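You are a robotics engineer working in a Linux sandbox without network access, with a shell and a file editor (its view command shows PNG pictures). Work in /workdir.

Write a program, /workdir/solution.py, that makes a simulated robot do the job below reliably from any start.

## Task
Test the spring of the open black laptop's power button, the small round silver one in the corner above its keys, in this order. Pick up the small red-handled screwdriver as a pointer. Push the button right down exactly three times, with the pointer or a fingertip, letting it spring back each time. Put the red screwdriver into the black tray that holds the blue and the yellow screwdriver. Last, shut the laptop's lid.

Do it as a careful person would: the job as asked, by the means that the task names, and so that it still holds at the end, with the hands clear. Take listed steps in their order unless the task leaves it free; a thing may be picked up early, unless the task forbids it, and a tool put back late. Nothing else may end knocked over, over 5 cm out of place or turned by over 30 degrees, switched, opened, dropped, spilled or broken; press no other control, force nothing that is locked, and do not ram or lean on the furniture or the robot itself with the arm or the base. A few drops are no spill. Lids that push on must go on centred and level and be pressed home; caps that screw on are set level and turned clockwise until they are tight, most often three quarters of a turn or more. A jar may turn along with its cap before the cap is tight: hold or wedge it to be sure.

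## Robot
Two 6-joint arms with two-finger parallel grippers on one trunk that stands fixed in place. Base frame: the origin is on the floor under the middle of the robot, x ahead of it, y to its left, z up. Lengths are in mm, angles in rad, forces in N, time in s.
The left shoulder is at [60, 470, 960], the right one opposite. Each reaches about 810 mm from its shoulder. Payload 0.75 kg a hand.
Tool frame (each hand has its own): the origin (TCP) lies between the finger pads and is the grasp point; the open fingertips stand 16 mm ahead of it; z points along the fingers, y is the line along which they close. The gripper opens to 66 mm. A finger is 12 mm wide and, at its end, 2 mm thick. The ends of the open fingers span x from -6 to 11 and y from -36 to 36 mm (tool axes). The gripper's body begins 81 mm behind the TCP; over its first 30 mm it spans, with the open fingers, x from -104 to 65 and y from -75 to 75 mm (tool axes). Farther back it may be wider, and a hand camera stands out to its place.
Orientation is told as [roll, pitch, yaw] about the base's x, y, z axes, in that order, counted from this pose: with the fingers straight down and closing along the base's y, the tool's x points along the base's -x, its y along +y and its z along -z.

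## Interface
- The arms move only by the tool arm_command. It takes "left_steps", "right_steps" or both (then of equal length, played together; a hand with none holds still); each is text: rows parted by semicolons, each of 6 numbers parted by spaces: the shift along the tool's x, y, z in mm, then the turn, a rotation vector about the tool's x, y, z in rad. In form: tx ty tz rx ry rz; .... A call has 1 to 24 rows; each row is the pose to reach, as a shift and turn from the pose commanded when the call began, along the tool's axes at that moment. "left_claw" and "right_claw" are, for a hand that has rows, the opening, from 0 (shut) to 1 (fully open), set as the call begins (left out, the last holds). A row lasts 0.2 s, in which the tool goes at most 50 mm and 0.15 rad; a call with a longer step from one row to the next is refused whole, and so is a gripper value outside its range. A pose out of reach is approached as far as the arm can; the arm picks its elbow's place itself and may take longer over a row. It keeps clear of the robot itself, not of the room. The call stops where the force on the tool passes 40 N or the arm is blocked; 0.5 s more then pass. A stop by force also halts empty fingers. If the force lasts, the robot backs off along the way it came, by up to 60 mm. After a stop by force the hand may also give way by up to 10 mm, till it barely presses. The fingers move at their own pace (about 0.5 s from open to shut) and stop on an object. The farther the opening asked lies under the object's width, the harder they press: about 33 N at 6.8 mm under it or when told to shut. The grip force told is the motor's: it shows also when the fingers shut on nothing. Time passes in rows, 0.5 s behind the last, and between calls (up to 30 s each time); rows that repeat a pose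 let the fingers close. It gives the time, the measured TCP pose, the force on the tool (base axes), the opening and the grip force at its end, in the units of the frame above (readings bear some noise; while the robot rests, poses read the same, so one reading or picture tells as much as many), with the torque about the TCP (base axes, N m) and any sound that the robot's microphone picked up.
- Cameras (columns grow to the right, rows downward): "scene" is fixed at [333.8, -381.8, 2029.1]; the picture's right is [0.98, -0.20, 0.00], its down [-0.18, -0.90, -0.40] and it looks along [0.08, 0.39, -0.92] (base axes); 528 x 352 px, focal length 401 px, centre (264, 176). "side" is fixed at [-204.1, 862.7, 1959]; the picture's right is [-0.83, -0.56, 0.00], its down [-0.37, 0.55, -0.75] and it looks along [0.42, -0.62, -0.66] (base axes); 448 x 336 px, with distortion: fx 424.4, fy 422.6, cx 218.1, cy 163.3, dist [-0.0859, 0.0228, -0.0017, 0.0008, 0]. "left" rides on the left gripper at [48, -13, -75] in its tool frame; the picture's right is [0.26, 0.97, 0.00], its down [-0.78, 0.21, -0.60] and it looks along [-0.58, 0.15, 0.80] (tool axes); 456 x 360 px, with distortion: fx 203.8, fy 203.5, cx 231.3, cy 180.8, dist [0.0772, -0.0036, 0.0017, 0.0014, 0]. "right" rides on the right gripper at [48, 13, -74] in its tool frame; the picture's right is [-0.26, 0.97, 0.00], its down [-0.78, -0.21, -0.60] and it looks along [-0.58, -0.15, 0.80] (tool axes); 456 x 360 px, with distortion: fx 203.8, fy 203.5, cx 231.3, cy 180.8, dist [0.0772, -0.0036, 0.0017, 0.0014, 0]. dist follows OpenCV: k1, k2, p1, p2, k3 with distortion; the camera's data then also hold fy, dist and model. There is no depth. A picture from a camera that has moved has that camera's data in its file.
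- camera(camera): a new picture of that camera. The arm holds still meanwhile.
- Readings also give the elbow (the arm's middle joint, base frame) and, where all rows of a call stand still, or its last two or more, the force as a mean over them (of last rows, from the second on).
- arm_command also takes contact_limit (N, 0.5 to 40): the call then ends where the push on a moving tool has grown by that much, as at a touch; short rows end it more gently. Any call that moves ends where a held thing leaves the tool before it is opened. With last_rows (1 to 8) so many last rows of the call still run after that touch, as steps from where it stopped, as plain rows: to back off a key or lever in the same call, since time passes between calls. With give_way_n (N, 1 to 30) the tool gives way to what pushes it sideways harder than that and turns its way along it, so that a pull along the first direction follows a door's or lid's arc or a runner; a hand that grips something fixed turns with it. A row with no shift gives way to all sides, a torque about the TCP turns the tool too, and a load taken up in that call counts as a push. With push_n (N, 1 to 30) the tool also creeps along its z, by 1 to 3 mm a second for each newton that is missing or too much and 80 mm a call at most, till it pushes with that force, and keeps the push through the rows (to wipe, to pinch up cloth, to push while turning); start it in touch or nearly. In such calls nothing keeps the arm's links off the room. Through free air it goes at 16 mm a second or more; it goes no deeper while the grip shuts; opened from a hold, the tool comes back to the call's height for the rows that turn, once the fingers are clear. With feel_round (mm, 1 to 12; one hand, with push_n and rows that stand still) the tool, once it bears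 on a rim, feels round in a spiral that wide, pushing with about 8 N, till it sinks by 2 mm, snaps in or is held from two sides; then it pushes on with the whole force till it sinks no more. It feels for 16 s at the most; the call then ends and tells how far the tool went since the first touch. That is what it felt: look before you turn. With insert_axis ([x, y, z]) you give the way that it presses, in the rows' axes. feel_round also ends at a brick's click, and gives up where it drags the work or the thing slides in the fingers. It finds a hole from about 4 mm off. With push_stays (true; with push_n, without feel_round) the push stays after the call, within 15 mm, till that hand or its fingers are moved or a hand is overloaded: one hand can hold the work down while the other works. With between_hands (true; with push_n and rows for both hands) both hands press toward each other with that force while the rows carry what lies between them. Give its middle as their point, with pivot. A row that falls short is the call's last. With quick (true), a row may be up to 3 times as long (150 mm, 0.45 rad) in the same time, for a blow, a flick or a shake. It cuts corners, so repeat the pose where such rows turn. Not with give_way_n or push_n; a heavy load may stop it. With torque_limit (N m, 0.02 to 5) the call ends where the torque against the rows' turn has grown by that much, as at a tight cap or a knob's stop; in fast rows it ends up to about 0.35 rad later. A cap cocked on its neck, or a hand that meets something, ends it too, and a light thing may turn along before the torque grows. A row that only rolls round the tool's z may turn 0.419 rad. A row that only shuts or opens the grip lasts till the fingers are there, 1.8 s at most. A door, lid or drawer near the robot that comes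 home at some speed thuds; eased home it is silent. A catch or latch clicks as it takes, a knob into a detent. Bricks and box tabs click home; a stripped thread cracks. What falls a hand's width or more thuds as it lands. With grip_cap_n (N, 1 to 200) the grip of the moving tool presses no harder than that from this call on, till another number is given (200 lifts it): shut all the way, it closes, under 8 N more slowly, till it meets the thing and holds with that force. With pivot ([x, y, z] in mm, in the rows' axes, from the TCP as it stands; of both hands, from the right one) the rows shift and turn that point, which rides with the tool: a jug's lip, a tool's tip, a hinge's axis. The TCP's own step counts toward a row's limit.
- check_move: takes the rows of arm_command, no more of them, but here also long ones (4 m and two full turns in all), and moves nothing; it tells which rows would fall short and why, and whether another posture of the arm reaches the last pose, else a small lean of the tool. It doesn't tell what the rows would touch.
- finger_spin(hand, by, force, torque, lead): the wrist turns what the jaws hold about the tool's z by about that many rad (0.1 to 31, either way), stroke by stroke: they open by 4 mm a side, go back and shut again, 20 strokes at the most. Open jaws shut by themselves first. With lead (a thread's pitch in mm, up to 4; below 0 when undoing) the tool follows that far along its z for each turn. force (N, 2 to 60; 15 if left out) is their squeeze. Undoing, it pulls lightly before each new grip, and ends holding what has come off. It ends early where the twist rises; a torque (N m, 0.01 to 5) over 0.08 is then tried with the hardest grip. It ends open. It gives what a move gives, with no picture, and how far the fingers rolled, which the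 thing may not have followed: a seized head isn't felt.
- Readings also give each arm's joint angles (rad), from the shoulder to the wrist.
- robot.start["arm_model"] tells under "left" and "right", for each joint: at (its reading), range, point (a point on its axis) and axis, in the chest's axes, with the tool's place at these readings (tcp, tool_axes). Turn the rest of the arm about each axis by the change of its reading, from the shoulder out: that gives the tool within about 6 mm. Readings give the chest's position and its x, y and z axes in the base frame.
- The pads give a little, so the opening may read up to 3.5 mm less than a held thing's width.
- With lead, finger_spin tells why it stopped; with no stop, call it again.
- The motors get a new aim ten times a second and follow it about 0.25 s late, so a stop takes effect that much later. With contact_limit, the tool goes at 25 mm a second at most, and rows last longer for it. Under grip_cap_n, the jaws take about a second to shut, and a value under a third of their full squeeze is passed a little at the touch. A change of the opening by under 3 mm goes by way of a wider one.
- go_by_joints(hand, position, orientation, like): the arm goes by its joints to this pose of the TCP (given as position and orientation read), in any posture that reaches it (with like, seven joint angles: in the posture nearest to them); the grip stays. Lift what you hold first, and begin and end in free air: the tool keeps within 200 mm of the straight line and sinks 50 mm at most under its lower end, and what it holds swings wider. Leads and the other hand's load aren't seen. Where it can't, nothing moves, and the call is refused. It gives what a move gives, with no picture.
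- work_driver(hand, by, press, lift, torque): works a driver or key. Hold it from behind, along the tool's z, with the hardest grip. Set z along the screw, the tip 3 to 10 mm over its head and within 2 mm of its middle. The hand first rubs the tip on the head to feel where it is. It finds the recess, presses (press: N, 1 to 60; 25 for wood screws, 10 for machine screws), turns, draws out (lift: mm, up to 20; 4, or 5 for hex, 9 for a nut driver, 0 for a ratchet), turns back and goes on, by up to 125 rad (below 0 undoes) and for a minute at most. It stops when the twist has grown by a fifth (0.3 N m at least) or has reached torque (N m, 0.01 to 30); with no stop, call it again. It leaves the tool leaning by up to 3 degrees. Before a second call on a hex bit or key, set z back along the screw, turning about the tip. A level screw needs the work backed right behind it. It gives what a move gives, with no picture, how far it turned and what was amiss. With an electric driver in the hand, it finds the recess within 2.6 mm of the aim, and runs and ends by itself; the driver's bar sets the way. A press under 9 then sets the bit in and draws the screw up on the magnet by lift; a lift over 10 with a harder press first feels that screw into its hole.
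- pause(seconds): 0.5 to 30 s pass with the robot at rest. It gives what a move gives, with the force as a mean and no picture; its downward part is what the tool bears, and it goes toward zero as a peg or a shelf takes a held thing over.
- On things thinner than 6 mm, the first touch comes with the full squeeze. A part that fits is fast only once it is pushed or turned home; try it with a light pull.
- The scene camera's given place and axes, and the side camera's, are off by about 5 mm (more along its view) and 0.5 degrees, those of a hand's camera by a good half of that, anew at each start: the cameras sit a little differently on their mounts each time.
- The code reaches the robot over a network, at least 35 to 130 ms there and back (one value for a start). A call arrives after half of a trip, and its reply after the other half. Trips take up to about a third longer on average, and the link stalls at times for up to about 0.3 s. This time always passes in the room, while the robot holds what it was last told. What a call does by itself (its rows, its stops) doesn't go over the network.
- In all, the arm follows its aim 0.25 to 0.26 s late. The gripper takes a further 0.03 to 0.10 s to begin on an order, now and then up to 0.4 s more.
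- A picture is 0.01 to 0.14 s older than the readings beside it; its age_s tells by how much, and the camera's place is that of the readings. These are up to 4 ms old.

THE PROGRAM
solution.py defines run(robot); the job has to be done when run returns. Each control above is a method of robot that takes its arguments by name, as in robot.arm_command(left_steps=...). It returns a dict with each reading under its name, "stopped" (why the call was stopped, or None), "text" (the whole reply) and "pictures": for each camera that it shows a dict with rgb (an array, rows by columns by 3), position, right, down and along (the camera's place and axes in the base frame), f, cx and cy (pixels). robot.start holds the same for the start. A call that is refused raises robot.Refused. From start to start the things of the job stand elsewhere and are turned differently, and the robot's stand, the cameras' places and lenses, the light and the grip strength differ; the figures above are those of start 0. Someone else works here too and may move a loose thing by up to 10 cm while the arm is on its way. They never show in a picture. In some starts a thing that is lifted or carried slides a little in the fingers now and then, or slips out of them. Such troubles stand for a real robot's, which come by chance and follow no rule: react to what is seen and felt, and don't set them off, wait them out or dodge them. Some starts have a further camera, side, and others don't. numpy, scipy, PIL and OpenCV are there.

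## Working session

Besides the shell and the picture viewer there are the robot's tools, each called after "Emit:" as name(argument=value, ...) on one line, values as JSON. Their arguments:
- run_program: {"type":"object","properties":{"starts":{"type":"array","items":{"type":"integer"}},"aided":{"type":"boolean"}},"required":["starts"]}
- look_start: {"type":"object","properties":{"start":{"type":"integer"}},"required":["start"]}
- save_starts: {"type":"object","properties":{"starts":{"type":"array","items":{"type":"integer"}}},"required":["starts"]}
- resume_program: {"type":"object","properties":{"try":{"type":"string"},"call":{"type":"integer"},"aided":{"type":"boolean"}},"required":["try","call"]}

Start 0 reads:
clock: 0.0
left_position: [300.4, 470.4, 1158.0]
left_orientation: [0.0, 0.007, 0.0]
left_force: [0.5, -0.5, -0.2]
left_torque: [0.01, -0.03, 0.03]
left_finger_gap: 66.0
left_gripper_force: 0.1
left_joint angles: [-0.002, -0.335, 0.0, 1.585, 0.0, 1.901, -0.003]
left_elbow: [17.0, 470.1, 1263.0]
right_position: [300.5, -469.9, 1158.1]
right_orientation: [-0.002, 0.007, 0.004]
right_force: [-0.7, -0.3, 0.6]
right_torque: [-0.04, 0.07, -0.01]
right_finger_gap: 66.0
right_gripper_force: 0.1
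right_joint angles: [0.002, -0.335, 0.0, 1.585, -0.002, 1.901, -0.003]
right_elbow: [17.1, -470.1, 1262.9]
chest position: [-0.1, -0.2, 960.0]
chest axes: [[1.0, 0.0, 0.0], [0.0, 1.0, 0.0], [0.0, 0.0, 1.0]]
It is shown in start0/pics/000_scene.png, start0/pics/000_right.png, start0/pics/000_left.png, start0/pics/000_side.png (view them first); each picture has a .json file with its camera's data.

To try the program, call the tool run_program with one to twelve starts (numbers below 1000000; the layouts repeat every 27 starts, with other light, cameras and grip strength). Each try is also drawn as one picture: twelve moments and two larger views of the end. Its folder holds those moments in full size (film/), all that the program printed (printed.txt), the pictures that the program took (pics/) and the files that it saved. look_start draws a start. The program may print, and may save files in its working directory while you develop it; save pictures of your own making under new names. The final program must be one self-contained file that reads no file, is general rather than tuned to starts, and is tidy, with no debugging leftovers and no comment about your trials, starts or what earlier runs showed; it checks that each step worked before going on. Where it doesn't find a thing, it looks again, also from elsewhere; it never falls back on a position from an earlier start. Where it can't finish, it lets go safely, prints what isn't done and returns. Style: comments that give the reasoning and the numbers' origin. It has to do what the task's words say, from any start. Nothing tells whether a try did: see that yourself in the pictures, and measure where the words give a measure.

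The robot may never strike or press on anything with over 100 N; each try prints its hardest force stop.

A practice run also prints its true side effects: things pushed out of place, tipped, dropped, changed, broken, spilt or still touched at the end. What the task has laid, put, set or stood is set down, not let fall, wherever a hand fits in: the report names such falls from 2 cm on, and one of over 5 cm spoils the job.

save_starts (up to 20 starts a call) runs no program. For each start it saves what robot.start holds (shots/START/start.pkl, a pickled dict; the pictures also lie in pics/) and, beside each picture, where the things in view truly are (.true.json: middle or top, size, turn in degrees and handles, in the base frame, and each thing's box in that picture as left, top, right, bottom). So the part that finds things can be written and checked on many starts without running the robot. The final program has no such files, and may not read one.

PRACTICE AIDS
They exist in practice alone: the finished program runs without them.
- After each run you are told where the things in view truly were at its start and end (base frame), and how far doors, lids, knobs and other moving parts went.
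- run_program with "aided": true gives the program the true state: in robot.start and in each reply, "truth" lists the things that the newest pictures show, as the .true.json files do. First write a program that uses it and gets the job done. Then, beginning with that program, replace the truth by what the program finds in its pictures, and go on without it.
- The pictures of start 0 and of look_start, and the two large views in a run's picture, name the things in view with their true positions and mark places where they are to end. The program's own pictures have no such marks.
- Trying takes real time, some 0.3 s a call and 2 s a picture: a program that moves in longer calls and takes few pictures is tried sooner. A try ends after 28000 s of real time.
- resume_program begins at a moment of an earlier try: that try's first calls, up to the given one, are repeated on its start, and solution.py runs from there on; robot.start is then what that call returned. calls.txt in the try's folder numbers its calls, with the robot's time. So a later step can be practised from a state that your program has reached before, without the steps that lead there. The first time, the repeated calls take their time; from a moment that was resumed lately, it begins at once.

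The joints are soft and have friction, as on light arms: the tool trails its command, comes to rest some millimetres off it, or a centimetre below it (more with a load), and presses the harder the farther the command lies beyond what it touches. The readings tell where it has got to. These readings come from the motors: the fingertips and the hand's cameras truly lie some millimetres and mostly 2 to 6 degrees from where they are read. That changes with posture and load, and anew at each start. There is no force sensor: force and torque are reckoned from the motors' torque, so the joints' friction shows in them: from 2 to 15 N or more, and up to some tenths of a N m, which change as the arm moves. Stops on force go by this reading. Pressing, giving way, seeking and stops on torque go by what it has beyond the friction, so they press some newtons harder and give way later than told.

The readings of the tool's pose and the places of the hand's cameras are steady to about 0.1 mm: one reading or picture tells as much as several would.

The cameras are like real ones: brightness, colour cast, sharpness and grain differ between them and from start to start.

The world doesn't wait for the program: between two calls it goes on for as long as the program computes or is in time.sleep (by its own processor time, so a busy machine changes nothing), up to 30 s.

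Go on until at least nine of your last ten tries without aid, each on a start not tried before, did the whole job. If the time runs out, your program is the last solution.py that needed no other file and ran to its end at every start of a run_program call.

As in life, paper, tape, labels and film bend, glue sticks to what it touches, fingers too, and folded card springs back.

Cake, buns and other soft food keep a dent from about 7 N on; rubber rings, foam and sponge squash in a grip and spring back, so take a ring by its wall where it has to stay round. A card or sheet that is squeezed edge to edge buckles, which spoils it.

```bash
cd /workdir; ls -laR . | head -50; nproc; free -g; python3 -c "import numpy, scipy, cv2, PIL; print(numpy.__version__, scipy.__version__, cv2.__version__, PIL.__version__)"; python3 --version; pip list 2>/dev/null
```

```text
.:
total 16
drwxr-xr-x  4 agent agent 4096 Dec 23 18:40 .
drwxr-xr-x 22 root  root  4096 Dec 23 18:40 ..
drwxr-xr-x  2 agent agent 4096 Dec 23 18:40 pics
drwxr-xr-x  3 agent agent 4096 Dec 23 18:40 start0

./pics:
total 8
drwxr-xr-x 2 agent agent 4096 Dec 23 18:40 .
drwxr-xr-x 4 agent agent 4096 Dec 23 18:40 ..

./start0:
total 12
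drwxr-xr-x 3 agent agent 4096 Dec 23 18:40 .
drwxr-xr-x 4 agent agent 4096 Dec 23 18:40 ..
drwxr-xr-x 2 agent agent 4096 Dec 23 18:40 pics

./start0/pics:
total 1076
drwxr-xr-x 2 agent agent   4096 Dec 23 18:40 .
drwxr-xr-x 3 agent agent   4096 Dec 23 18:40 ..
-rw-r--r-- 1 agent agent    273 Jan  1  1970 000_left.json
-rw-r--r-- 1 agent agent 214665 Jan  1  1970 000_left.png
-rw-r--r-- 1 agent agent    277 Jan  1  1970 000_right.json
-rw-r--r-- 1 agent agent 237967 Jan  1  1970 000_right.png
-rw-r--r-- 1 agent agent    197 Jan  1  1970 000_scene.json
-rw-r--r-- 1 agent agent 349120 Jan  1  1970 000_scene.png
-rw-r--r-- 1 agent agent    277 Jan  1  1970 000_side.json
-rw-r--r-- 1 agent agent 265747 Jan  1  1970 000_side.png
2
               total        used        free      shared  buff/cache   available
Mem:               3           0           3           0           0           3
Swap:              0           0           0
2.3.5 1.16.1 4.12.0 12.3.0
Python 3.13.15
```

View /workdir/start0/pics/000_scene.png

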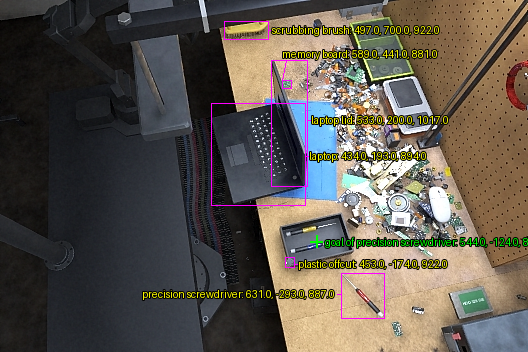

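View /workdir/start0/pics/000_right.png

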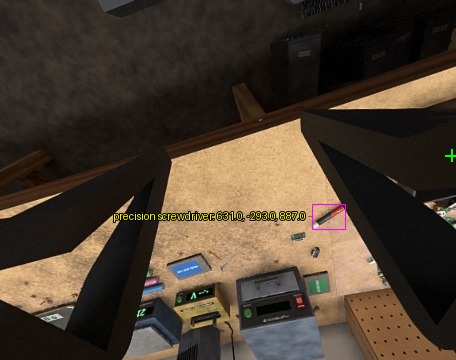

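View /workdir/start0/pics/000_left.png

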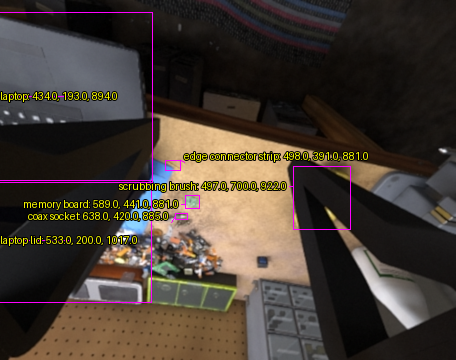

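View /workdir/start0/pics/000_side.png

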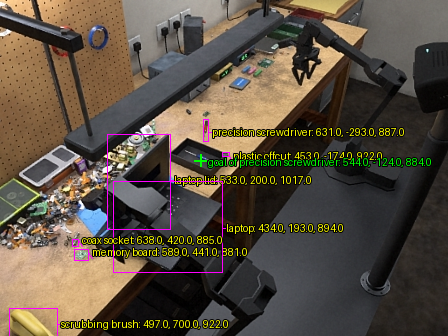

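Emit:
save_starts(starts=[0,1,2,3,4,5,6,7,8,9,10,11,12,13,14,15,16,17,18,19])

```text
shots/0: start.pkl, pics/000_scene.true.json, pics/000_right.true.json, pics/000_left.true.json, pics/000_side.true.json
shots/1: start.pkl, pics/000_scene.true.json, pics/000_right.true.json, pics/000_left.true.json, pics/000_side.true.json
shots/2: start.pkl, pics/000_scene.true.json, pics/000_right.true.json, pics/000_left.true.json, pics/000_side.true.json
shots/3: start.pkl, pics/000_scene.true.json, pics/000_right.true.json, pics/000_left.true.json, pics/000_side.true.json
shots/4: start.pkl, pics/000_scene.true.json, pics/000_right.true.json, pics/000_left.true.json, pics/000_side.true.json
shots/5: start.pkl, pics/000_scene.true.json, pics/000_right.true.json, pics/000_left.true.json, pics/000_side.true.json
shots/6: start.pkl, pics/000_scene.true.json, pics/000_right.true.json, pics/000_left.true.json, pics/000_side.true.json
shots/7: start.pkl, pics/000_scene.true.json, pics/000_right.true.json, pics/000_left.true.json, pics/000_side.true.json
shots/8: start.pkl, pics/000_scene.true.json, pics/000_right.true.json, pics/000_left.true.json, pics/000_side.true.json
shots/9: start.pkl, pics/000_scene.true.json, pics/000_right.true.json, pics/000_left.true.json, pics/000_side.true.json
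shots/10: start.pkl, pics/000_scene.true.json, pics/000_right.true.json, pics/000_left.true.json, pics/000_side.true.json
shots/11: start.pkl, pics/000_scene.true.json, pics/000_right.true.json, pics/000_left.true.json, pics/000_side.true.json
shots/12: start.pkl, pics/000_scene.true.json, pics/000_right.true.json, pics/000_left.true.json, pics/000_side.true.json
shots/13: start.pkl, pics/000_scene.true.json, pics/000_right.true.json, pics/000_left.true.json, pics/000_side.true.json
shots/14: start.pkl, pics/000_scene.true.json, pics/000_right.true.json, pics/000_left.true.json, pics/000_side.true.json
shots/15: start.pkl, pics/000_scene.true.json, pics/000_right.true.json, pics/000_left.true.json, pics/000_side.true.json
shots/16: start.pkl, pics/000_scene.true.json, pics/000_right.true.json, pics/000_left.true.json, pics/000_side.true.json
shots/17: start.pkl, pics/000_scene.true.json, pics/000_right.true.json, pics/000_left.true.json, pics/000_side.true.json
shots/18: start.pkl, pics/000_scene.true.json, pics/000_right.true.json, pics/000_left.true.json, pics/000_side.true.json
shots/19: start.pkl, pics/000_scene.true.json, pics/000_right.true.json, pics/000_left.true.json, pics/000_side.true.json
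```

```bash
cd /workdir; cat start0/pics/*.json; ls -R shots | head -40
```

```text
{"position": [252.3, 456.5, 1234.0], "right": [-0.2545, 0.9671, 0.0007], "down": [0.7807, 0.205, 0.5904], "along": [0.5707, 0.1508, -0.8072], "f": 203.8, "cx": 231.3, "cy": 180.8, "fy": 203.5, "dist": [0.0772, -0.0036, 0.0017, 0.0014, 0], "model": "radial", "age_s": 0.109}{"position": [251.7, -456.6, 1231.9], "right": [0.2535, 0.9673, -0.0043], "down": [0.7805, -0.2019, 0.5916], "along": [0.5714, -0.1533, -0.8062], "f": 203.8, "cx": 231.3, "cy": 180.8, "fy": 203.5, "dist": [0.0772, -0.0036, 0.0017, 0.0014, 0], "model": "radial", "age_s": 0.089}{"position": [333.8, -381.8, 2029.1], "right": [0.9796, -0.2011, 0.0], "down": [-0.1842, -0.8971, -0.4017], "along": [0.0808, 0.3935, -0.9158], "f": 401.3, "cx": 264.0, "cy": 176.0, "age_s": 0.102}{"position": [-204.1, 862.7, 1959.0], "right": [-0.8294, -0.5586, 0.0], "down": [-0.3694, 0.5484, -0.7502], "along": [0.4191, -0.6222, -0.6612], "f": 424.4, "cx": 218.1, "cy": 163.3, "fy": 422.6, "dist": [-0.0859, 0.0228, -0.0017, 0.0008, 0], "model": "radial", "age_s": 0.101}shots:
0
1
10
11
12
13
14
15
16
17
18
19
2
3
4
5
6
7
8
9

shots/0:
pics
start.pkl

shots/0/pics:
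000_left.json
000_left.png
000_left.true.json
000_right.json
000_right.png
000_right.true.json
000_scene.json
000_scene.png
000_scene.true.json
000_side.json
000_side.png
000_side.true.json
```

Emit:
save_starts(starts=[20,21,22,23,24,25,26,27,28,29,30,31,32,33,34,35,36,37,38,39])

```text
shots/20: start.pkl, pics/000_scene.true.json, pics/000_right.true.json, pics/000_left.true.json, pics/000_side.true.json
shots/21: start.pkl, pics/000_scene.true.json, pics/000_right.true.json, pics/000_left.true.json, pics/000_side.true.json
shots/22: start.pkl, pics/000_scene.true.json, pics/000_right.true.json, pics/000_left.true.json, pics/000_side.true.json
shots/23: start.pkl, pics/000_scene.true.json, pics/000_right.true.json, pics/000_left.true.json, pics/000_side.true.json
shots/24: start.pkl, pics/000_scene.true.json, pics/000_right.true.json, pics/000_left.true.json, pics/000_side.true.json
shots/25: start.pkl, pics/000_scene.true.json, pics/000_right.true.json, pics/000_left.true.json, pics/000_side.true.json
shots/26: start.pkl, pics/000_scene.true.json, pics/000_right.true.json, pics/000_left.true.json, pics/000_side.true.json
shots/27: start.pkl, pics/000_scene.true.json, pics/000_right.true.json, pics/000_left.true.json, pics/000_side.true.json
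shots/28: start.pkl, pics/000_scene.true.json, pics/000_right.true.json, pics/000_left.true.json, pics/000_side.true.json
shots/29: start.pkl, pics/000_scene.true.json, pics/000_right.true.json, pics/000_left.true.json, pics/000_side.true.json
shots/30: start.pkl, pics/000_scene.true.json, pics/000_right.true.json, pics/000_left.true.json, pics/000_side.true.json
shots/31: start.pkl, pics/000_scene.true.json, pics/000_right.true.json, pics/000_left.true.json, pics/000_side.true.json
shots/32: start.pkl, pics/000_scene.true.json, pics/000_right.true.json, pics/000_left.true.json, pics/000_side.true.json
shots/33: start.pkl, pics/000_scene.true.json, pics/000_right.true.json, pics/000_left.true.json, pics/000_side.true.json
shots/34: start.pkl, pics/000_scene.true.json, pics/000_right.true.json, pics/000_left.true.json, pics/000_side.true.json
shots/35: start.pkl, pics/000_scene.true.json, pics/000_right.true.json, pics/000_left.true.json, pics/000_side.true.json
shots/36: start.pkl, pics/000_scene.true.json, pics/000_right.true.json, pics/000_left.true.json, pics/000_side.true.json
shots/37: start.pkl, pics/000_scene.true.json, pics/000_right.true.json, pics/000_left.true.json, pics/000_side.true.json
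shots/38: start.pkl, pics/000_scene.true.json, pics/000_right.true.json, pics/000_left.true.json, pics/000_side.true.json
shots/39: start.pkl, pics/000_scene.true.json, pics/000_right.true.json, pics/000_left.true.json, pics/000_side.true.json
```

```bash
cd /workdir; cat shots/0/pics/000_scene.true.json; echo; python3 -c "
import pickle,pprint
d=pickle.load(open('shots/0/start.pkl','rb'))
for k,v in d.items():
    if k=='pictures':
        for c,p in v.items():
            print(c,{kk:(vv if kk!='rgb' else vv.shape) for kk,vv in p.items()})
    else:
        print(k, ':'); pprint.pprint(v,width=200)
"
```

```text
{"time_s": 0.0, "things": [{"name": "precision screwdriver", "centre": [631.0, -293.0, 887.0], "size": [13.0, 154.0, 13.0], "yaw": -150.0, "tilt": 0, "foot_top_z": [880.0, 893.0], "box": [341, 273, 384, 318]}, {"name": "screwdriver tray", "top": [544.0, -124.0, 884.0], "size": [104.0, 174.0], "yaw": 95.0}, {"name": "laptop lid", "centre": [533.0, 200.0, 1017.0], "handles": [[525.0, 199.0, 1127.0]], "moves": "turns", "axis": [-0.06, 1.0, 0.0], "pivot": [540.0, 200.0, 910.0], "now": 85.3, "shut_open": [0.0, 120.0], "box": [271, 60, 307, 186]}, {"name": "edge connector strip", "centre": [498.0, 391.0, 881.0], "size": [31.0, 4.0, 2.0], "yaw": -114.0, "tilt": 0, "foot_top_z": [880.0, 882.0]}, {"name": "scrubbing brush", "centre": [497.0, 700.0, 922.0], "size": [163.0, 63.0, 84.0], "yaw": 0.0, "tilt": 0, "foot_top_z": [880.0, 964.0], "handles": [[487.0, 700.0, 955.0]], "box": [224, 21, 268, 39]}, {"name": "memory board", "centre": [589.0, 441.0, 881.0], "size": [36.0, 31.0, 2.0], "yaw": 2.0, "tilt": 0, "foot_top_z": [880.0, 882.0], "box": [282, 80, 291, 88]}, {"name": "laptop", "centre": [434.0, 193.0, 894.0], "size": [310.0, 224.0, 22.0], "yaw": -86.0, "tilt": 0,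 "foot_top_z": [883.0, 905.0], "box": [211, 103, 305, 205]}, {"name": "plastic offcut", "centre": [453.0, -174.0, 922.0], "size": [22.0, 17.0, 5.0], "yaw": 40.0, "tilt": 0, "foot_top_z": [919.0, 924.0], "box": [285, 257, 294, 267]}, {"name": "coax socket", "centre": [638.0, 420.0, 885.0], "size": [22.0, 10.0, 11.0], "yaw": -76.0, "tilt": 0, "foot_top_z": [880.0, 891.0]}]}
stopped :
None
text :
('clock: 0.0\n'
 'left_position: [300.4, 470.4, 1158.0]\n'
 'left_orientation: [0.0, 0.007, 0.0]\n'
 'left_force: [0.5, -0.5, -0.2]\n'
 'left_torque: [0.01, -0.03, 0.03]\n'
 'left_finger_gap: 66.0\n'
 'left_gripper_force: 0.1\n'
 'left_joint angles: [-0.002, -0.335, 0.0, 1.585, 0.0, 1.901, -0.003]\n'
 'left_elbow: [17.0, 470.1, 1263.0]\n'
 'right_position: [300.5, -469.9, 1158.1]\n'
 'right_orientation: [-0.002, 0.007, 0.004]\n'
 'right_force: [-0.7, -0.3, 0.6]\n'
 'right_torque: [-0.04, 0.07, -0.01]\n'
 'right_finger_gap: 66.0\n'
 'right_gripper_force: 0.1\n'
 'right_joint angles: [0.002, -0.335, 0.0, 1.585, -0.002, 1.901, -0.003]\n'
 'right_elbow: [17.1, -470.1, 1262.9]\n'
 'chest position: [-0.1, -0.2, 960.0]\n'
 'chest axes: [[1.0, 0.0, 0.0], [0.0, 1.0, 0.0], [0.0, 0.0, 1.0]]')
clock :
0.0
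left_position :
[300.4, 470.4, 1158.0]
left_orientation :
[0.0, 0.007, 0.0]
left_force :
[0.5, -0.5, -0.2]
left_torque :
[0.01, -0.03, 0.03]
left_finger_gap :
66.0
left_gripper_force :
0.1
left_joint angles :
[-0.002, -0.335, 0.0, 1.585, 0.0, 1.901, -0.003]
left_elbow :
[17.0, 470.1, 1263.0]
right_position :
[300.5, -469.9, 1158.1]
right_orientation :
[-0.002, 0.007, 0.004]
right_force :
[-0.7, -0.3, 0.6]
right_torque :
[-0.04, 0.07, -0.01]
right_finger_gap :
66.0
right_gripper_force :
0.1
right_joint angles :
[0.002, -0.335, 0.0, 1.585, -0.002, 1.901, -0.003]
right_elbow :
[17.1, -470.1, 1262.9]
chest position :
[-0.1, -0.2, 960.0]
chest axes :
[[1.0, 0.0, 0.0], [0.0, 1.0, 0.0], [0.0, 0.0, 1.0]]
scene {'position': array([ 333.8, -381.8, 2029.1]), 'right': array([ 0.9796, -0.2011,  0.    ]), 'down': array([-0.1842, -0.8971, -0.4017]), 'along': array([ 0.0808,  0.3935, -0.9158]), 'f': 401.3, 'cx': 264.0, 'cy': 176.0, 'age_s': 0.102, 'rgb': (352, 528, 3)}
right {'position': array([ 251.7, -456.6, 1231.9]), 'right': array([ 0.2535,  0.9673, -0.0043]), 'down': array([ 0.7805, -0.2019,  0.5916]), 'along': array([ 0.5714, -0.1533, -0.8062]), 'f': 203.8, 'cx': 231.3, 'cy': 180.8, 'fy': 203.5, 'dist': array([ 0.0772, -0.0036,  0.0017,  0.0014,  0.    ]), 'model': 'radial', 'age_s': 0.089, 'rgb': (360, 456, 3)}
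left {'position': array([ 252.3,  456.5, 1234. ]), 'right': array([-2.545e-01,  9.671e-01,  7.000e-04]), 'down': array([0.7807, 0.205 , 0.5904]), 'along': array([ 0.5707,  0.1508, -0.8072]), 'f': 203.8, 'cx': 231.3, 'cy': 180.8, 'fy': 203.5, 'dist': array([ 0.0772, -0.0036,  0.0017,  0.0014,  0.    ]), 'model': 'radial', 'age_s': 0.109, 'rgb': (360, 456, 3)}
side {'position': array([-204.1,  862.7, 1959. ]), 'right': array([-0.8294, -0.5586,  0.    ]), 'down': array([-0.3694,  0.5484, -0.7502]), 'along': array([ 0.4191, -0.6222, -0.6612]), 'f': 424.4, 'cx': 218.1, 'cy': 163.3, 'fy': 422.6, 'dist': array([-0.0859,  0.0228, -0.0017,  0.0008,  0.    ]), 'model': 'radial', 'age_s': 0.101, 'rgb': (336, 448, 3)}
arm_model :
{'left': {'at': [-0.00244, -0.33545, 0.0, 1.58458, 0.0007, 1.90101, -0.00384],
          'axis': [[0.0, 0.0, -1.0], [-0.0024, 1.0, 0.0], [0.0, 0.0, 0.0], [-0.0024, 1.0, 0.0], [-0.9487, -0.0023, -0.3161], [-0.0022, 1.0, -0.0006], [0.0085, 0.0007, 1.0]],
          'point': [[60.0, 470.0, -48.0], [60.0, 470.0, 0.0], [60.0, 470.0, 0.0], [17.5, 469.9, 302.9], [207.2, 470.4, 366.1], [302.1, 470.6, 397.7], [301.2, 470.5, 293.0]],
          'range': [[-3.05433, 3.05433], [-1.81514, 1.22173], [0.0, 0.0], [0.03491, 3.10669], [-3.05433, 3.05433], [-1.8326, 2.19911], [-3.05433, 3.05433]],
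          'slides': [False, False, False, False, False, False, False],
          'tcp': [300.5, 470.4, 198.0],
          'tool_axes': [[-1.0, 0.0008, 0.0077], [0.0008, 1.0, -0.0007], [-0.0077, -0.0007, -1.0]]},
 'right': {'at': [0.00122, -0.33563, 0.0, 1.58458, -0.00175, 1.90066, -0.00349],
           'axis': [[0.0, 0.0, 1.0], [-0.0012, 1.0, 0.0], [0.0, 0.0, 0.0], [-0.0012, 1.0, 0.0], [0.9487, 0.0011, 0.3163], [-0.0007, 1.0, -0.0016], [-0.008, -0.0016, -1.0]],
           'point': [[60.0, -470.0, -48.1], [60.0, -470.0, 0.0], [60.0, -470.0, 0.0], [17.4, -470.1, 302.9], [207.2, -469.8, 366.1], [302.0, -469.7, 397.8], [301.2, -469.9, 293.0]],
           'range': [[-3.05433, 3.05433], [-1.81514, 1.22173], [0.0, 0.0], [0.03491, 3.10669], [-3.05433, 3.05433], [-1.8326, 2.19911], [-3.05433, 3.05433]],
           'slides': [False, False, False, False, False, False, False],
           'tcp': [300.5, -470.0, 198.0],
           'tool_axes': [[-1.0, -0.0034, 0.0072], [-0.0034, 1.0, -0.0016], [-0.0072, -0.0016, -1.0]]}}
```

```bash
cd /workdir; cat > summ.py <<'E'
import json,pickle,sys
import numpy as np
for s in range(40):
    t=json.load(open(f'shots/{s}/pics/000_scene.true.json'))['things']
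    d=pickle.load(open(f'shots/{s}/start.pkl','rb'))
    T={x['name']:x for x in t}
    sd=T.get('precision screwdriver');tr=T.get('screwdriver tray');l=T.get('laptop');lid=T.get('laptop lid')
    print(s,'SD',sd and (sd['centre'],sd['yaw'],sd['size'][1]),'TR',tr and(tr['top'],tr['yaw'],tr['size']),'LAP',l and (l['centre'],l['yaw'],l['size']),'LID',lid and (lid['now'],lid['pivot'],lid['handles']))
print()
for s in range(40):
    t=json.load(open(f'shots/{s}/pics/000_scene.true.json'))['things']
    d=pickle.load(open(f'shots/{s}/start.pkl','rb'))
    p=d['pictures']['scene']
    print(s,list(d['pictures']),p['position'],p['along'],p['f'],p['rgb'].shape,'dist' in p, d['left_position'],d['right_position'],d['chest position'],[x['name'] for x in t if x['name'] not in('precision screwdriver','screwdriver tray','laptop','laptop lid')])
E
python3 summ.py
```

```text
0 SD ([631.0, -293.0, 887.0], -150.0, 154.0) TR ([544.0, -124.0, 884.0], 95.0, [104.0, 174.0]) LAP ([434.0, 193.0, 894.0], -86.0, [310.0, 224.0, 22.0]) LID (85.3, [540.0, 200.0, 910.0], [[525.0, 199.0, 1127.0]])Traceback (most recent call last):
  File "/workdir/summ.py", line 8, in <module>
    print(s,'SD',sd and (sd['centre'],sd['yaw'],sd['size'][1]),'TR',tr and(tr['top'],tr['yaw'],tr['size']),'LAP',l and (l['centre'],l['yaw'],l['size']),'LID',lid and (lid['now'],lid['pivot'],lid['handles']))
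                                                                           ~~^^^^^^^
KeyError: 'top'
```

```bash
cd /workdir; mkdir -p v; cat > mont.py <<'E'
import sys,pickle,cv2,numpy as np
def mont(ims,cols,out,scale=1):
    h=max(i.shape[0] for i in ims);w=max(i.shape[1] for i in ims)
    rows=(len(ims)+cols-1)//cols
    M=np.zeros((rows*h,cols*w,3),np.uint8)
    for k,i in enumerate(ims):
        if i.ndim==2: i=np.dstack([i]*3)
        M[k//cols*h:k//cols*h+i.shape[0],k%cols*w:k%cols*w+i.shape[1]]=i
    if scale!=1: M=cv2.resize(M,None,fx=scale,fy=scale,interpolation=cv2.INTER_CUBIC)
    cv2.imwrite(out,M[...,::-1])
if __name__=='__main__':
    cam=sys.argv[1]; ss=list(map(int,sys.argv[3:]))
    ims=[]
    for s in ss:
        d=pickle.load(open(f'shots/{s}/start.pkl','rb'))
        i=d['pictures'][cam]['rgb'].copy()
        cv2.putText(i,str(s),(5,20),0,0.7,(255,255,0),2)
        ims.append(i)
    mont(ims,3,sys.argv[2])
E
python3 mont.py scene v/m1.png 0 1 2 3 4 5 6 7 8;python3 mont.py scene v/m2.png 9 10 11 12 13 14 15 16 17; python3 mont.py scene v/m3.png 18 19 20 21 22 23 24 25 26
```

```text
(no output)
```

View /workdir/v/m1.png

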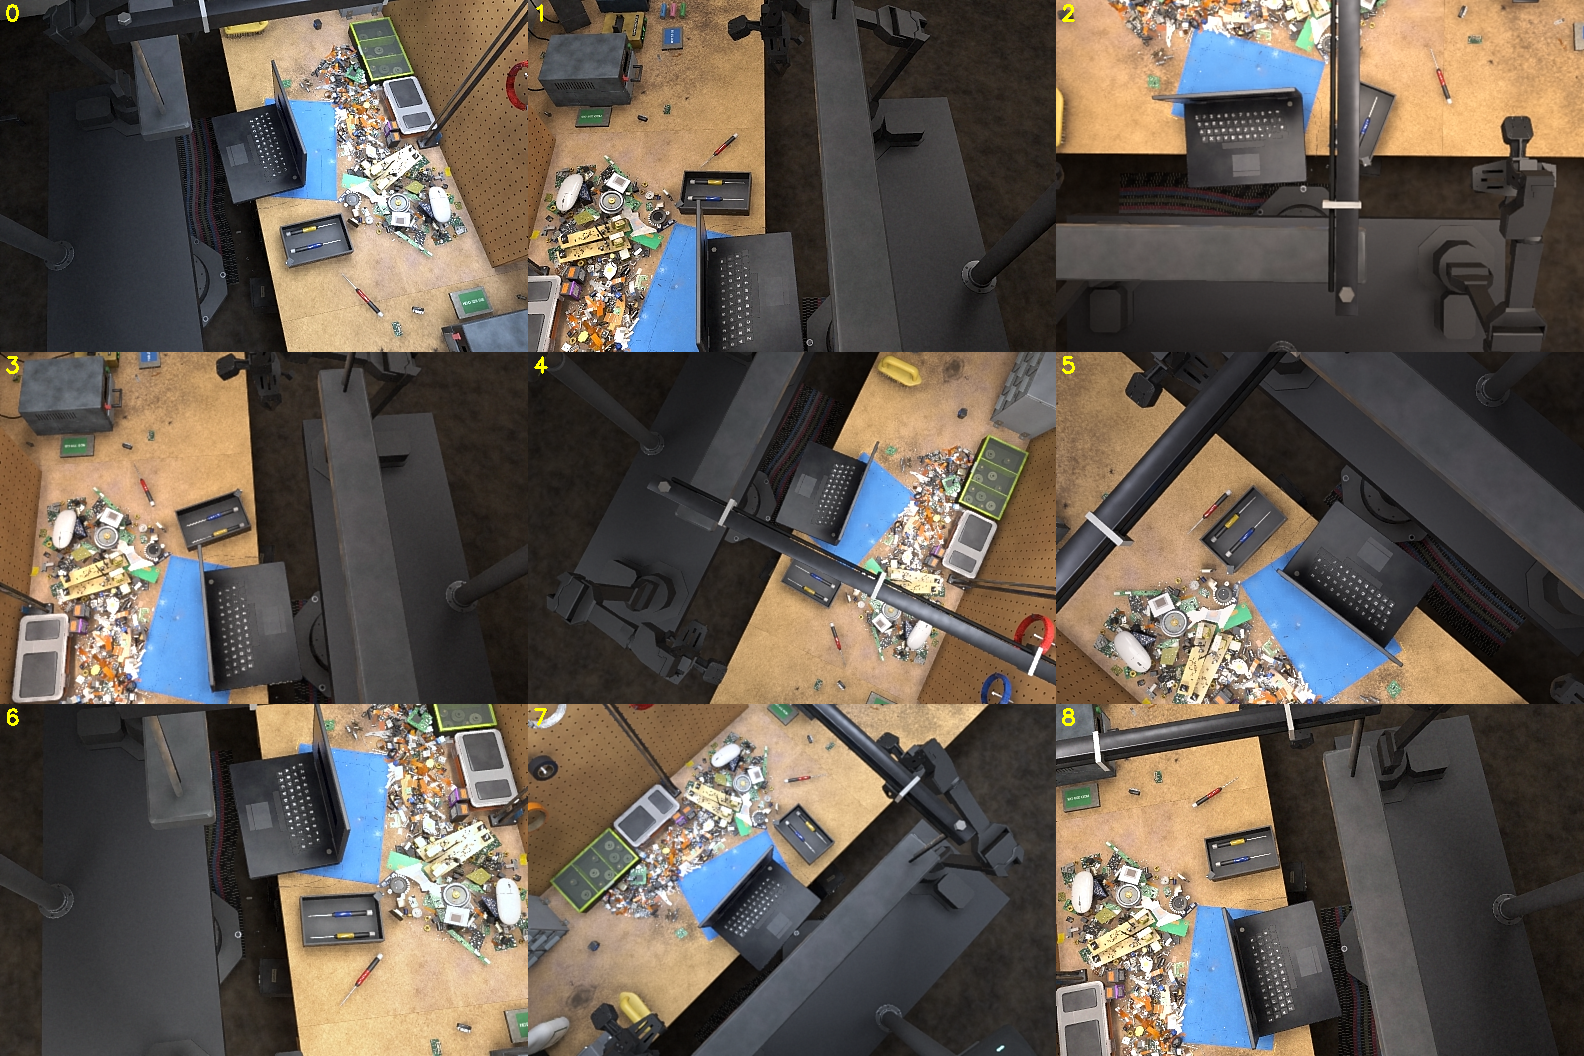

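```bash
cd /workdir; cat > summ.py <<'E'
import json,pickle,sys,glob
import numpy as np
def truth(s):
    T={}
    for f in glob.glob(f'shots/{s}/pics/*.true.json'):
        for x in json.load(open(f))['things']:
            T.setdefault(x['name'],{}).update(x)
    return T
if __name__=='__main__':
  for s in range(40):
    T=truth(s)
    sd=T.get('precision screwdriver');tr=T.get('screwdriver tray');l=T.get('laptop');lid=T.get('laptop lid')
    print(s,'SD',sd and (sd['centre'],sd['yaw'],sd['size'][1]),'TR',tr and(tr.get('top'),tr.get('centre'),tr['yaw'],tr['size']),'LAP',l and (l['centre'],l['yaw']),'LID',lid and (lid['now'],lid['pivot']))
  print()
  for s in range(40):
    T=truth(s)
    d=pickle.load(open(f'shots/{s}/start.pkl','rb'))
    p=d['pictures']['scene']
    print(s,len(d['pictures']),p['position'],p['f'],p['rgb'].shape,'dist' in p, d['left_position'],d['right_position'],d['chest position'])
E
python3 summ.py | sed 's/\.0\b//g'; cat shots/1/pics/000_scene.true.json
```

```text
0 SD ([631, -293, 887], -150, 154) TR ([544, -124, 884], None, 95, [104, 174]) LAP ([434, 193, 894], -86) LID (85.3, [540, 200, 910])
1 SD ([483, -227, 891], -93, 154) TR ([482, -241, 884], [482, -241, 900], -93, [116, 186, 40]) LAP None LID (85.3, [490, 50, 910])
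2 SD ([450, -173, 891], 69, 154) TR ([436, -208, 884], [436, -208, 900], 69, [116, 186, 40]) LAP None LID (85.3, [490, 100, 910])
3 SD ([458, -214, 891], 106, 154) TR ([469, -250, 884], [469, -250, 900], 106, [116, 186, 40]) LAP None LID (85.3, [490, 50, 910])
4 SD ([530, -229, 891], -93, 154) TR ([532, -191, 884], None, -90, [104, 174]) LAP None LID (85.3, [540, 100, 910])
5 SD ([483, -227, 891], -93, 154) TR ([482, -241, 884], [482, -241, 900], -93, [116, 186, 40]) LAP None LID (85.3, [490, 50, 910])
6 SD ([480, -179, 891], -93, 154) TR ([482, -141, 884], None, -90, [104, 174]) LAP ([384, 143, 894], -86) LID (85.3, [490, 150, 910])
7 SD ([433, -227, 891], -93, 154) TR ([432, -241, 884], [432, -241, 900], -93, [116, 186, 40]) LAP None LID (85.3, [440, 50, 910])
8 SD ([497, -265, 891], -88, 154) TR ([497, -279, 884], [497, -279, 900], -88, [116, 186, 40]) LAP None LID (85.3, [540, 50, 910])
9 SD ([483, -227, 891], -93, 154) TR ([482, -241, 884], [482, -241, 900], -93, [116, 186, 40]) LAP None LID (85.3, [490, 50, 910])
10 SD ([459, -247, 887], 17, 154) TR ([532, -91, 884], None, -90, [104, 174]) LAP ([434, 193, 894], -86) LID (85.3, [540, 200, 910])
11 SD ([533, -227, 891], -93, 154) TR ([532, -241, 884], [532, -241, 900], -93, [116, 186, 40]) LAP None LID (85.3, [540, 50, 910])
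12 SD ([411, -271, 891], -55, 154) TR ([419, -282, 884], [419, -282, 900], -55, [116, 186, 40]) LAP None LID (85.3, [440, 100, 910])
13 SD ([437, -235, 891], 114, 154) TR ([452, -270, 884], [452, -270, 900], 113, [116, 186, 40]) LAP None LID (85.3, [490, 50, 910])
14 SD ([511, -308, 887], 29, 154) TR ([509, -101, 884], None, 103, [104, 174]) LAP ([434, 193, 894], -86) LID (85.3, [540, 200, 910])
15 SD ([420, -271, 891], -81, 154) TR ([422, -285, 884], [422, -285, 900], -81, [116, 186, 40]) LAP None LID (85.3, [440, 50, 910])
16 SD ([483, -227, 891], -93, 154) TR ([482, -241, 884], [482, -241, 900], -93, [116, 186, 40]) LAP None LID (85.3, [490, 50, 910])
17 SD ([434, -235, 891], 100, 154) TR ([441, -272, 884], [441, -272, 900], 100, [116, 186, 40]) LAP None LID (85.3, [490, 50, 910])
18 SD ([428, -213, 891], 91, 154) TR ([428, -251, 884], [428, -251, 900], 90, [116, 186, 40]) LAP None LID (85.3, [440, 50, 910])
19 SD ([433, -277, 891], -93, 154) TR ([432, -291, 884], [432, -291, 900], -93, [116, 186, 40]) LAP None LID (85.3, [440, 0, 910])
20 SD ([530, -250, 891], -74, 154) TR ([520, -213, 884], [520, -213, 900], -75, [116, 186, 40]) LAP None LID (85.3, [540, 100, 910])
21 SD ([486, -247, 891], -106, 154) TR ([482, -260, 884], [482, -260, 900], -106, [116, 186, 40]) LAP None LID (85.3, [540, 50, 910])
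22 SD ([381, -299, 891], -82, 154) TR ([376, -261, 884], [376, -261, 900], -82, [116, 186, 40]) LAP None LID (85.3, [440, 50, 910])
23 SD ([438, -149, 891], 89, 154) TR ([437, -187, 884], [437, -187, 900], 89, [116, 186, 40]) LAP None LID (85.3, [490, 100, 910])
24 SD ([471, -292, 891], 63, 154) TR ([454, -326, 884], [454, -326, 900], 63, [116, 186, 40]) LAP None LID (85.3, [490, 50, 910])
25 SD ([483, -238, 891], -100, 154) TR ([481, -252, 884], [481, -252, 900], -100, [116, 186, 40]) LAP None LID (85.3, [490, 50, 910])
26 SD ([442, -191, 891], -90, 154) TR ([442, -205, 884], [442, -205, 900], -90, [116, 186, 40]) LAP None LID (85.3, [440, 100, 910])
27 SD ([631, -293, 887], -150, 154) TR ([544, -124, 884], None, 95, [104, 174]) LAP ([434, 193, 894], -86) LID (85.3, [540, 200, 910])
28 SD ([483, -227, 891], -93, 154) TR ([482, -241, 884], [482, -241, 900], -93, [116, 186, 40]) LAP None LID (85.3, [490, 50, 910])
29 SD ([450, -173, 891], 69, 154) TR ([436, -208, 884], [436, -208, 900], 69, [116, 186, 40]) LAP None LID (85.3, [490, 100, 910])
30 SD ([458, -214, 891], 106, 154) TR ([469, -250, 884], [469, -250, 900], 106, [116, 186, 40]) LAP None LID (85.3, [490, 50, 910])
31 SD ([530, -229, 891], -93, 154) TR ([532, -191, 884], None, -90, [104, 174]) LAP None LID (85.3, [540, 100, 910])
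32 SD ([483, -227, 891], -93, 154) TR ([482, -241, 884], [482, -241, 900], -93, [116, 186, 40]) LAP None LID (85.3, [490, 50, 910])
33 SD ([480, -179, 891], -93, 154) TR ([482, -141, 884], None, -90, [104, 174]) LAP ([384, 143, 894], -86) LID (85.3, [490, 150, 910])
34 SD ([433, -227, 891], -93, 154) TR ([432, -241, 884], [432, -241, 900], -93, [116, 186, 40]) LAP None LID (85.3, [440, 50, 910])
35 SD ([497, -265, 891], -88, 154) TR ([497, -279, 884], [497, -279, 900], -88, [116, 186, 40]) LAP None LID (85.3, [540, 50, 910])
36 SD ([483, -227, 891], -93, 154) TR ([482, -241, 884], [482, -241, 900], -93, [116, 186, 40]) LAP None LID (85.3, [490, 50, 910])
37 SD ([459, -247, 887], 17, 154) TR ([532, -91, 884], None, -90, [104, 174]) LAP ([434, 193, 894], -86) LID (85.3, [540, 200, 910])
38 SD ([533, -227, 891], -93, 154) TR ([532, -241, 884], [532, -241, 900], -93, [116, 186, 40]) LAP None LID (85.3, [540, 50, 910])
39 SD ([411, -271, 891], -55, 154) TR ([419, -282, 884], [419, -282, 900], -55, [116, 186, 40]) LAP None LID (85.3, [440, 100, 910])

0 4 [ 333.8 -381.8 2029.1] 401.3 (352, 528, 3) False [300.4, 470.4, 1158] [300.5, -469.9, 1158.1] [-0.1, -0.2, 960]
1 4 [ 286.   391.1 2065.6] 483.6 (352, 528, 3) False [300.5, 469.7, 1158.1] [300.5, -470.4, 1158.1] [-0.1, -0, 960]
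2 4 [ 331.4 -132.7 2156.4] 483.6 (352, 528, 3) False [300, 469.5, 1158.1] [300.4, -469.7, 1157.9] [-0.2, 0, 960]
3 4 [ 360.3  258.7 2164.4] 483.6 (352, 528, 3) False [300.3, 470.4, 1157.9] [300.8, -470.4, 1158.1] [-0.2, -0.1, 960]
4 4 [ 431.2 -162.9 2152.2] 367.4 (352, 528, 3) False [300.3, 469.8, 1157.9] [300.6, -470.3, 1158.2] [0.3, 0, 960]
5 4 [ 394.3  -55.8 2078.1] 483.6 (352, 528, 3) False [300.6, 470.7, 1158] [300.2, -469.7, 1158.2] [0.1, -0.1, 960.1]
6 4 [ 268.6 -339.6 2012.1] 483.6 (352, 528, 3) False [300.2, 470.3, 1158.4] [300.3, -469.8, 1158.5] [-0.1, 0, 960.1]
7 4 [ 216.2   50.8 2188.7] 384.8 (352, 528, 3) False [300.5, 470.7, 1158.3] [300.5, -470.3, 1158.5] [0.2, 0, 959.9]
8 4 [ 359.8   69.8 2181. ] 483.6 (352, 528, 3) False [300.4, 470.5, 1157.8] [300.6, -470.1, 1158.4] [-0.1, 0.1, 959.9]
9 4 [ 361.2  140.7 2145.6] 483.6 (352, 528, 3) False [300.8, 469.8, 1158] [300.5, -469.8, 1158.2] [0.1, 0, 960.1]
10 4 [ 442.7  253.5 2010.5] 483.6 (352, 528, 3) False [300, 470, 1157.6] [300.5, -470.5, 1158.3] [0.1, 0.1, 960]
11 4 [ 388.5  325.6 2024.7] 483.6 (352, 528, 3) False [300.4, 470.5, 1157.6] [300.4, -469.8, 1158.5] [-0, -0.1, 960.1]
12 4 [ 272.1  258.5 2149.7] 483.6 (352, 528, 3) False [300.4, 470.5, 1158.3] [300.4, -469.9, 1158.3] [0, -0.1, 959.9]
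13 4 [ 314.3  168.4 2186.2] 483.6 (352, 528, 3) False [300.6, 469.8, 1158.2] [300.7, -470.3, 1158.2] [-0, 0, 960]
14 4 [ 432.1  267.8 2030.9] 483.6 (352, 528, 3) False [300.6, 469.4, 1158] [300.5, -469.8, 1158.7] [0.1, 0.2, 960.1]
15 4 [ 312.2  174.8 2129.8] 483.6 (352, 528, 3) False [300.5, 470.2, 1158.1] [300.6, -470.2, 1158.3] [0, -0, 960.2]
16 4 [ 379.2 -123.4 2172.2] 483.6 (352, 528, 3) False [300.5, 469.8, 1158.1] [300.4, -470.2, 1158.8] [-0.1, 0.1, 960.1]
17 4 [ 348.1 -418.5 2082. ] 381.5 (352, 528, 3) False [300.5, 470.5, 1158.4] [300.3, -470.2, 1158.7] [-0.1, 0.1, 960]
18 4 [ 211.7  277.2 2149.1] 483.6 (352, 528, 3) False [300.4, 470, 1158.4] [300.5, -470.3, 1158.5] [0, 0, 959.9]
19 4 [ 221.9  289.8 2112.2] 483.6 (352, 528, 3) False [300.5, 469.8, 1157.8] [274.9, -315.9, 1237] [0.1, -0.1, 960]
20 4 [ 400.4  125.3 2096.3] 483.6 (352, 528, 3) False [300.5, 469.7, 1157.9] [300.4, -470, 1158.6] [-0, 0, 960.1]
21 4 [ 336.7  196.6 2115.2] 483.6 (352, 528, 3) False [300.4, 469.6, 1158.2] [300.3, -470, 1158] [-0.1, 0.2, 960]
22 4 [ 249.8 -464.3 2133.8] 421.3 (352, 528, 3) False [300.2, 469.7, 1158.1] [252.2, -249.1, 1235.3] [-0.1, 0.1, 960]
23 4 [ 335.3   45.5 2131.1] 483.6 (352, 528, 3) False [300.3, 470.1, 1158.3] [300.5, -470.3, 1158.2] [0.1, 0.1, 960.1]
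24 4 [ 360.6   54.6 2184.6] 483.6 (352, 528, 3) False [300.5, 470.4, 1158.5] [300.4, -470.1, 1158.4] [0.1, -0.1, 959.8]
25 4 [ 270.   261.  2148.9] 483.6 (352, 528, 3) False [300.5, 470.6, 1157.9] [300.4, -469.6, 1158.4] [0.1, 0, 959.9]
26 4 [ 245.7  311.8 2079.3] 483.6 (352, 528, 3) False [300.5, 470.3, 1158.2] [300.1, -470.3, 1158.5] [0, -0.1, 959.8]
27 4 [ 355.4  355.4 2041.5] 483.6 (352, 528, 3) False [300.5, 470.2, 1158.1] [300.4, -470.1, 1157.9] [0, 0.2, 959.9]
28 4 [ 355.   143.5 2131.5] 483.6 (352, 528, 3) False [300.4, 469.8, 1158.3] [300.6, -470.5, 1157.9] [0.1, 0.1, 959.8]
29 4 [ 365.7  139.8 2154.6] 483.6 (352, 528, 3) False [300.1, 469.5, 1158] [300.6, -469.6, 1157.8] [0, 0, 959.8]
30 4 [ 287.9  349.7 2134.2] 483.6 (352, 528, 3) False [300.1, 470.6, 1158] [300.5, -470.6, 1157.9] [0, -0.1, 960.1]
31 4 [ 294.4  155.3 2146.2] 408.3 (352, 528, 3) False [300.3, 469.4, 1157.8] [300.4, -470.3, 1158] [-0, 0.1, 960]
32 4 [ 403.1 -374.2 2002.5] 339.9 (352, 528, 3) False [300.7, 470.6, 1157.7] [300.1, -469.5, 1158.2] [0.2, 0.1, 960]
33 4 [ 388.2  121.1 2062.4] 483.6 (352, 528, 3) False [299.9, 470.3, 1158.5] [300.7, -470, 1158.6] [0.1, 0.1, 959.8]
34 4 [ 260.2  203.1 2173.4] 483.6 (352, 528, 3) False [300.2, 470.5, 1158.4] [300.2, -470.2, 1158.4] [-0, -0, 960.2]
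35 4 [ 331.5  154.1 2170.1] 483.6 (352, 528, 3) False [300.3, 470.5, 1157.9] [300.5, -470.1, 1158.4] [-0, -0.1, 960]
36 4 [ 271.2  143.4 2146.6] 483.6 (352, 528, 3) False [300.4, 469.8, 1158.2] [300.5, -470.1, 1158.2] [-0.1, 0.1, 960.2]
37 4 [ 278.6 -246.3 2008.4] 483.6 (352, 528, 3) False [300.3, 469.7, 1157.7] [300.5, -470.5, 1158.6] [-0, 0, 959.9]
38 4 [ 329.8  222.3 2056.6] 483.6 (352, 528, 3) False [300.4, 470.4, 1157.6] [300.1, -470, 1158.3] [0.1, 0.1, 960]
39 4 [ 272.   199.  2163.1] 483.6 (352, 528, 3) False [300.3, 470.6, 1158.3] [300.1, -470, 1158.3] [0, 0.1, 959.9]
{"time_s": 0.0, "things": [{"name": "precision screwdriver", "centre": [484.0, -386.0, 887.0], "size": [13.0, 154.0, 13.0], "yaw": 138.0, "tilt": 0, "foot_top_z": [880.0, 893.0], "box": [171, 133, 210, 169]}, {"name": "screwdriver tray", "top": [482.0, -241.0, 884.0], "size": [104.0, 174.0], "yaw": -90.0}, {"name": "laptop lid", "centre": [483.0, 50.0, 1017.0], "handles": [[475.0, 49.0, 1127.0]], "moves": "turns", "axis": [-0.06, 1.0, 0.0], "pivot": [490.0, 50.0, 910.0], "now": 85.3, "shut_open": [0.0, 120.0], "box": [168, 199, 181, 352]}, {"name": "scrubbing brush", "centre": [447.0, 550.0, 922.0], "size": [163.0, 63.0, 84.0], "yaw": 0.0, "tilt": 0, "foot_top_z": [880.0, 964.0], "handles": [[437.0, 550.0, 955.0]]}, {"name": "vice jaw", "centre": [360.0, 740.0, 950.0], "moves": "slides", "axis": [-1.0, 0.0, 0.0], "now": 0.0, "shut_open": [0.0, 80.0]}, {"name": "vice screw bar", "centre": [285.0, 740.0, 926.0], "handles": [[283.0, 740.0, 926.0]], "moves": "turns", "axis": [-1.0, 0.0, 0.0], "pivot": [301.0, 740.0, 926.0], "now": 0.0, "shut_open": [0.0, -200.0]}, {"name": "precision screwdriver", "centre": [480.0, -279.0, 891.0], "size": [13.0, 154.0, 13.0], "yaw": -93.0, "tilt": 0, "foot_top_z": [884.0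, 897.0], "box": [162, 180, 216, 185]}, {"name": "edge connector strip", "centre": [448.0, 241.0, 881.0], "size": [31.0, 4.0, 2.0], "yaw": -114.0, "tilt": 0, "foot_top_z": [880.0, 882.0]}, {"name": "screwdriver tray", "centre": [482.0, -241.0, 900.0], "size": [116.0, 186.0, 40.0], "yaw": -93.0, "tilt": 0, "foot_top_z": [880.0, 919.0], "box": [150, 170, 224, 216]}, {"name": "memory board", "centre": [539.0, 291.0, 881.0], "size": [36.0, 31.0, 2.0], "yaw": 2.0, "tilt": 0, "foot_top_z": [880.0, 882.0]}, {"name": "precision screwdriver", "centre": [483.0, -227.0, 891.0], "size": [13.0, 154.0, 13.0], "yaw": -93.0, "tilt": 0, "foot_top_z": [884.0, 897.0], "box": [160, 196, 216, 202]}, {"name": "antenna lead", "centre": [392.0, -137.0, 870.0], "corners": [[462.0, -125.0, 884.0], [471.0, -108.0, 891.0], [344.0, -139.0, 868.0], [344.0, -139.0, 868.0]], "top_z": 891.0}]}
```

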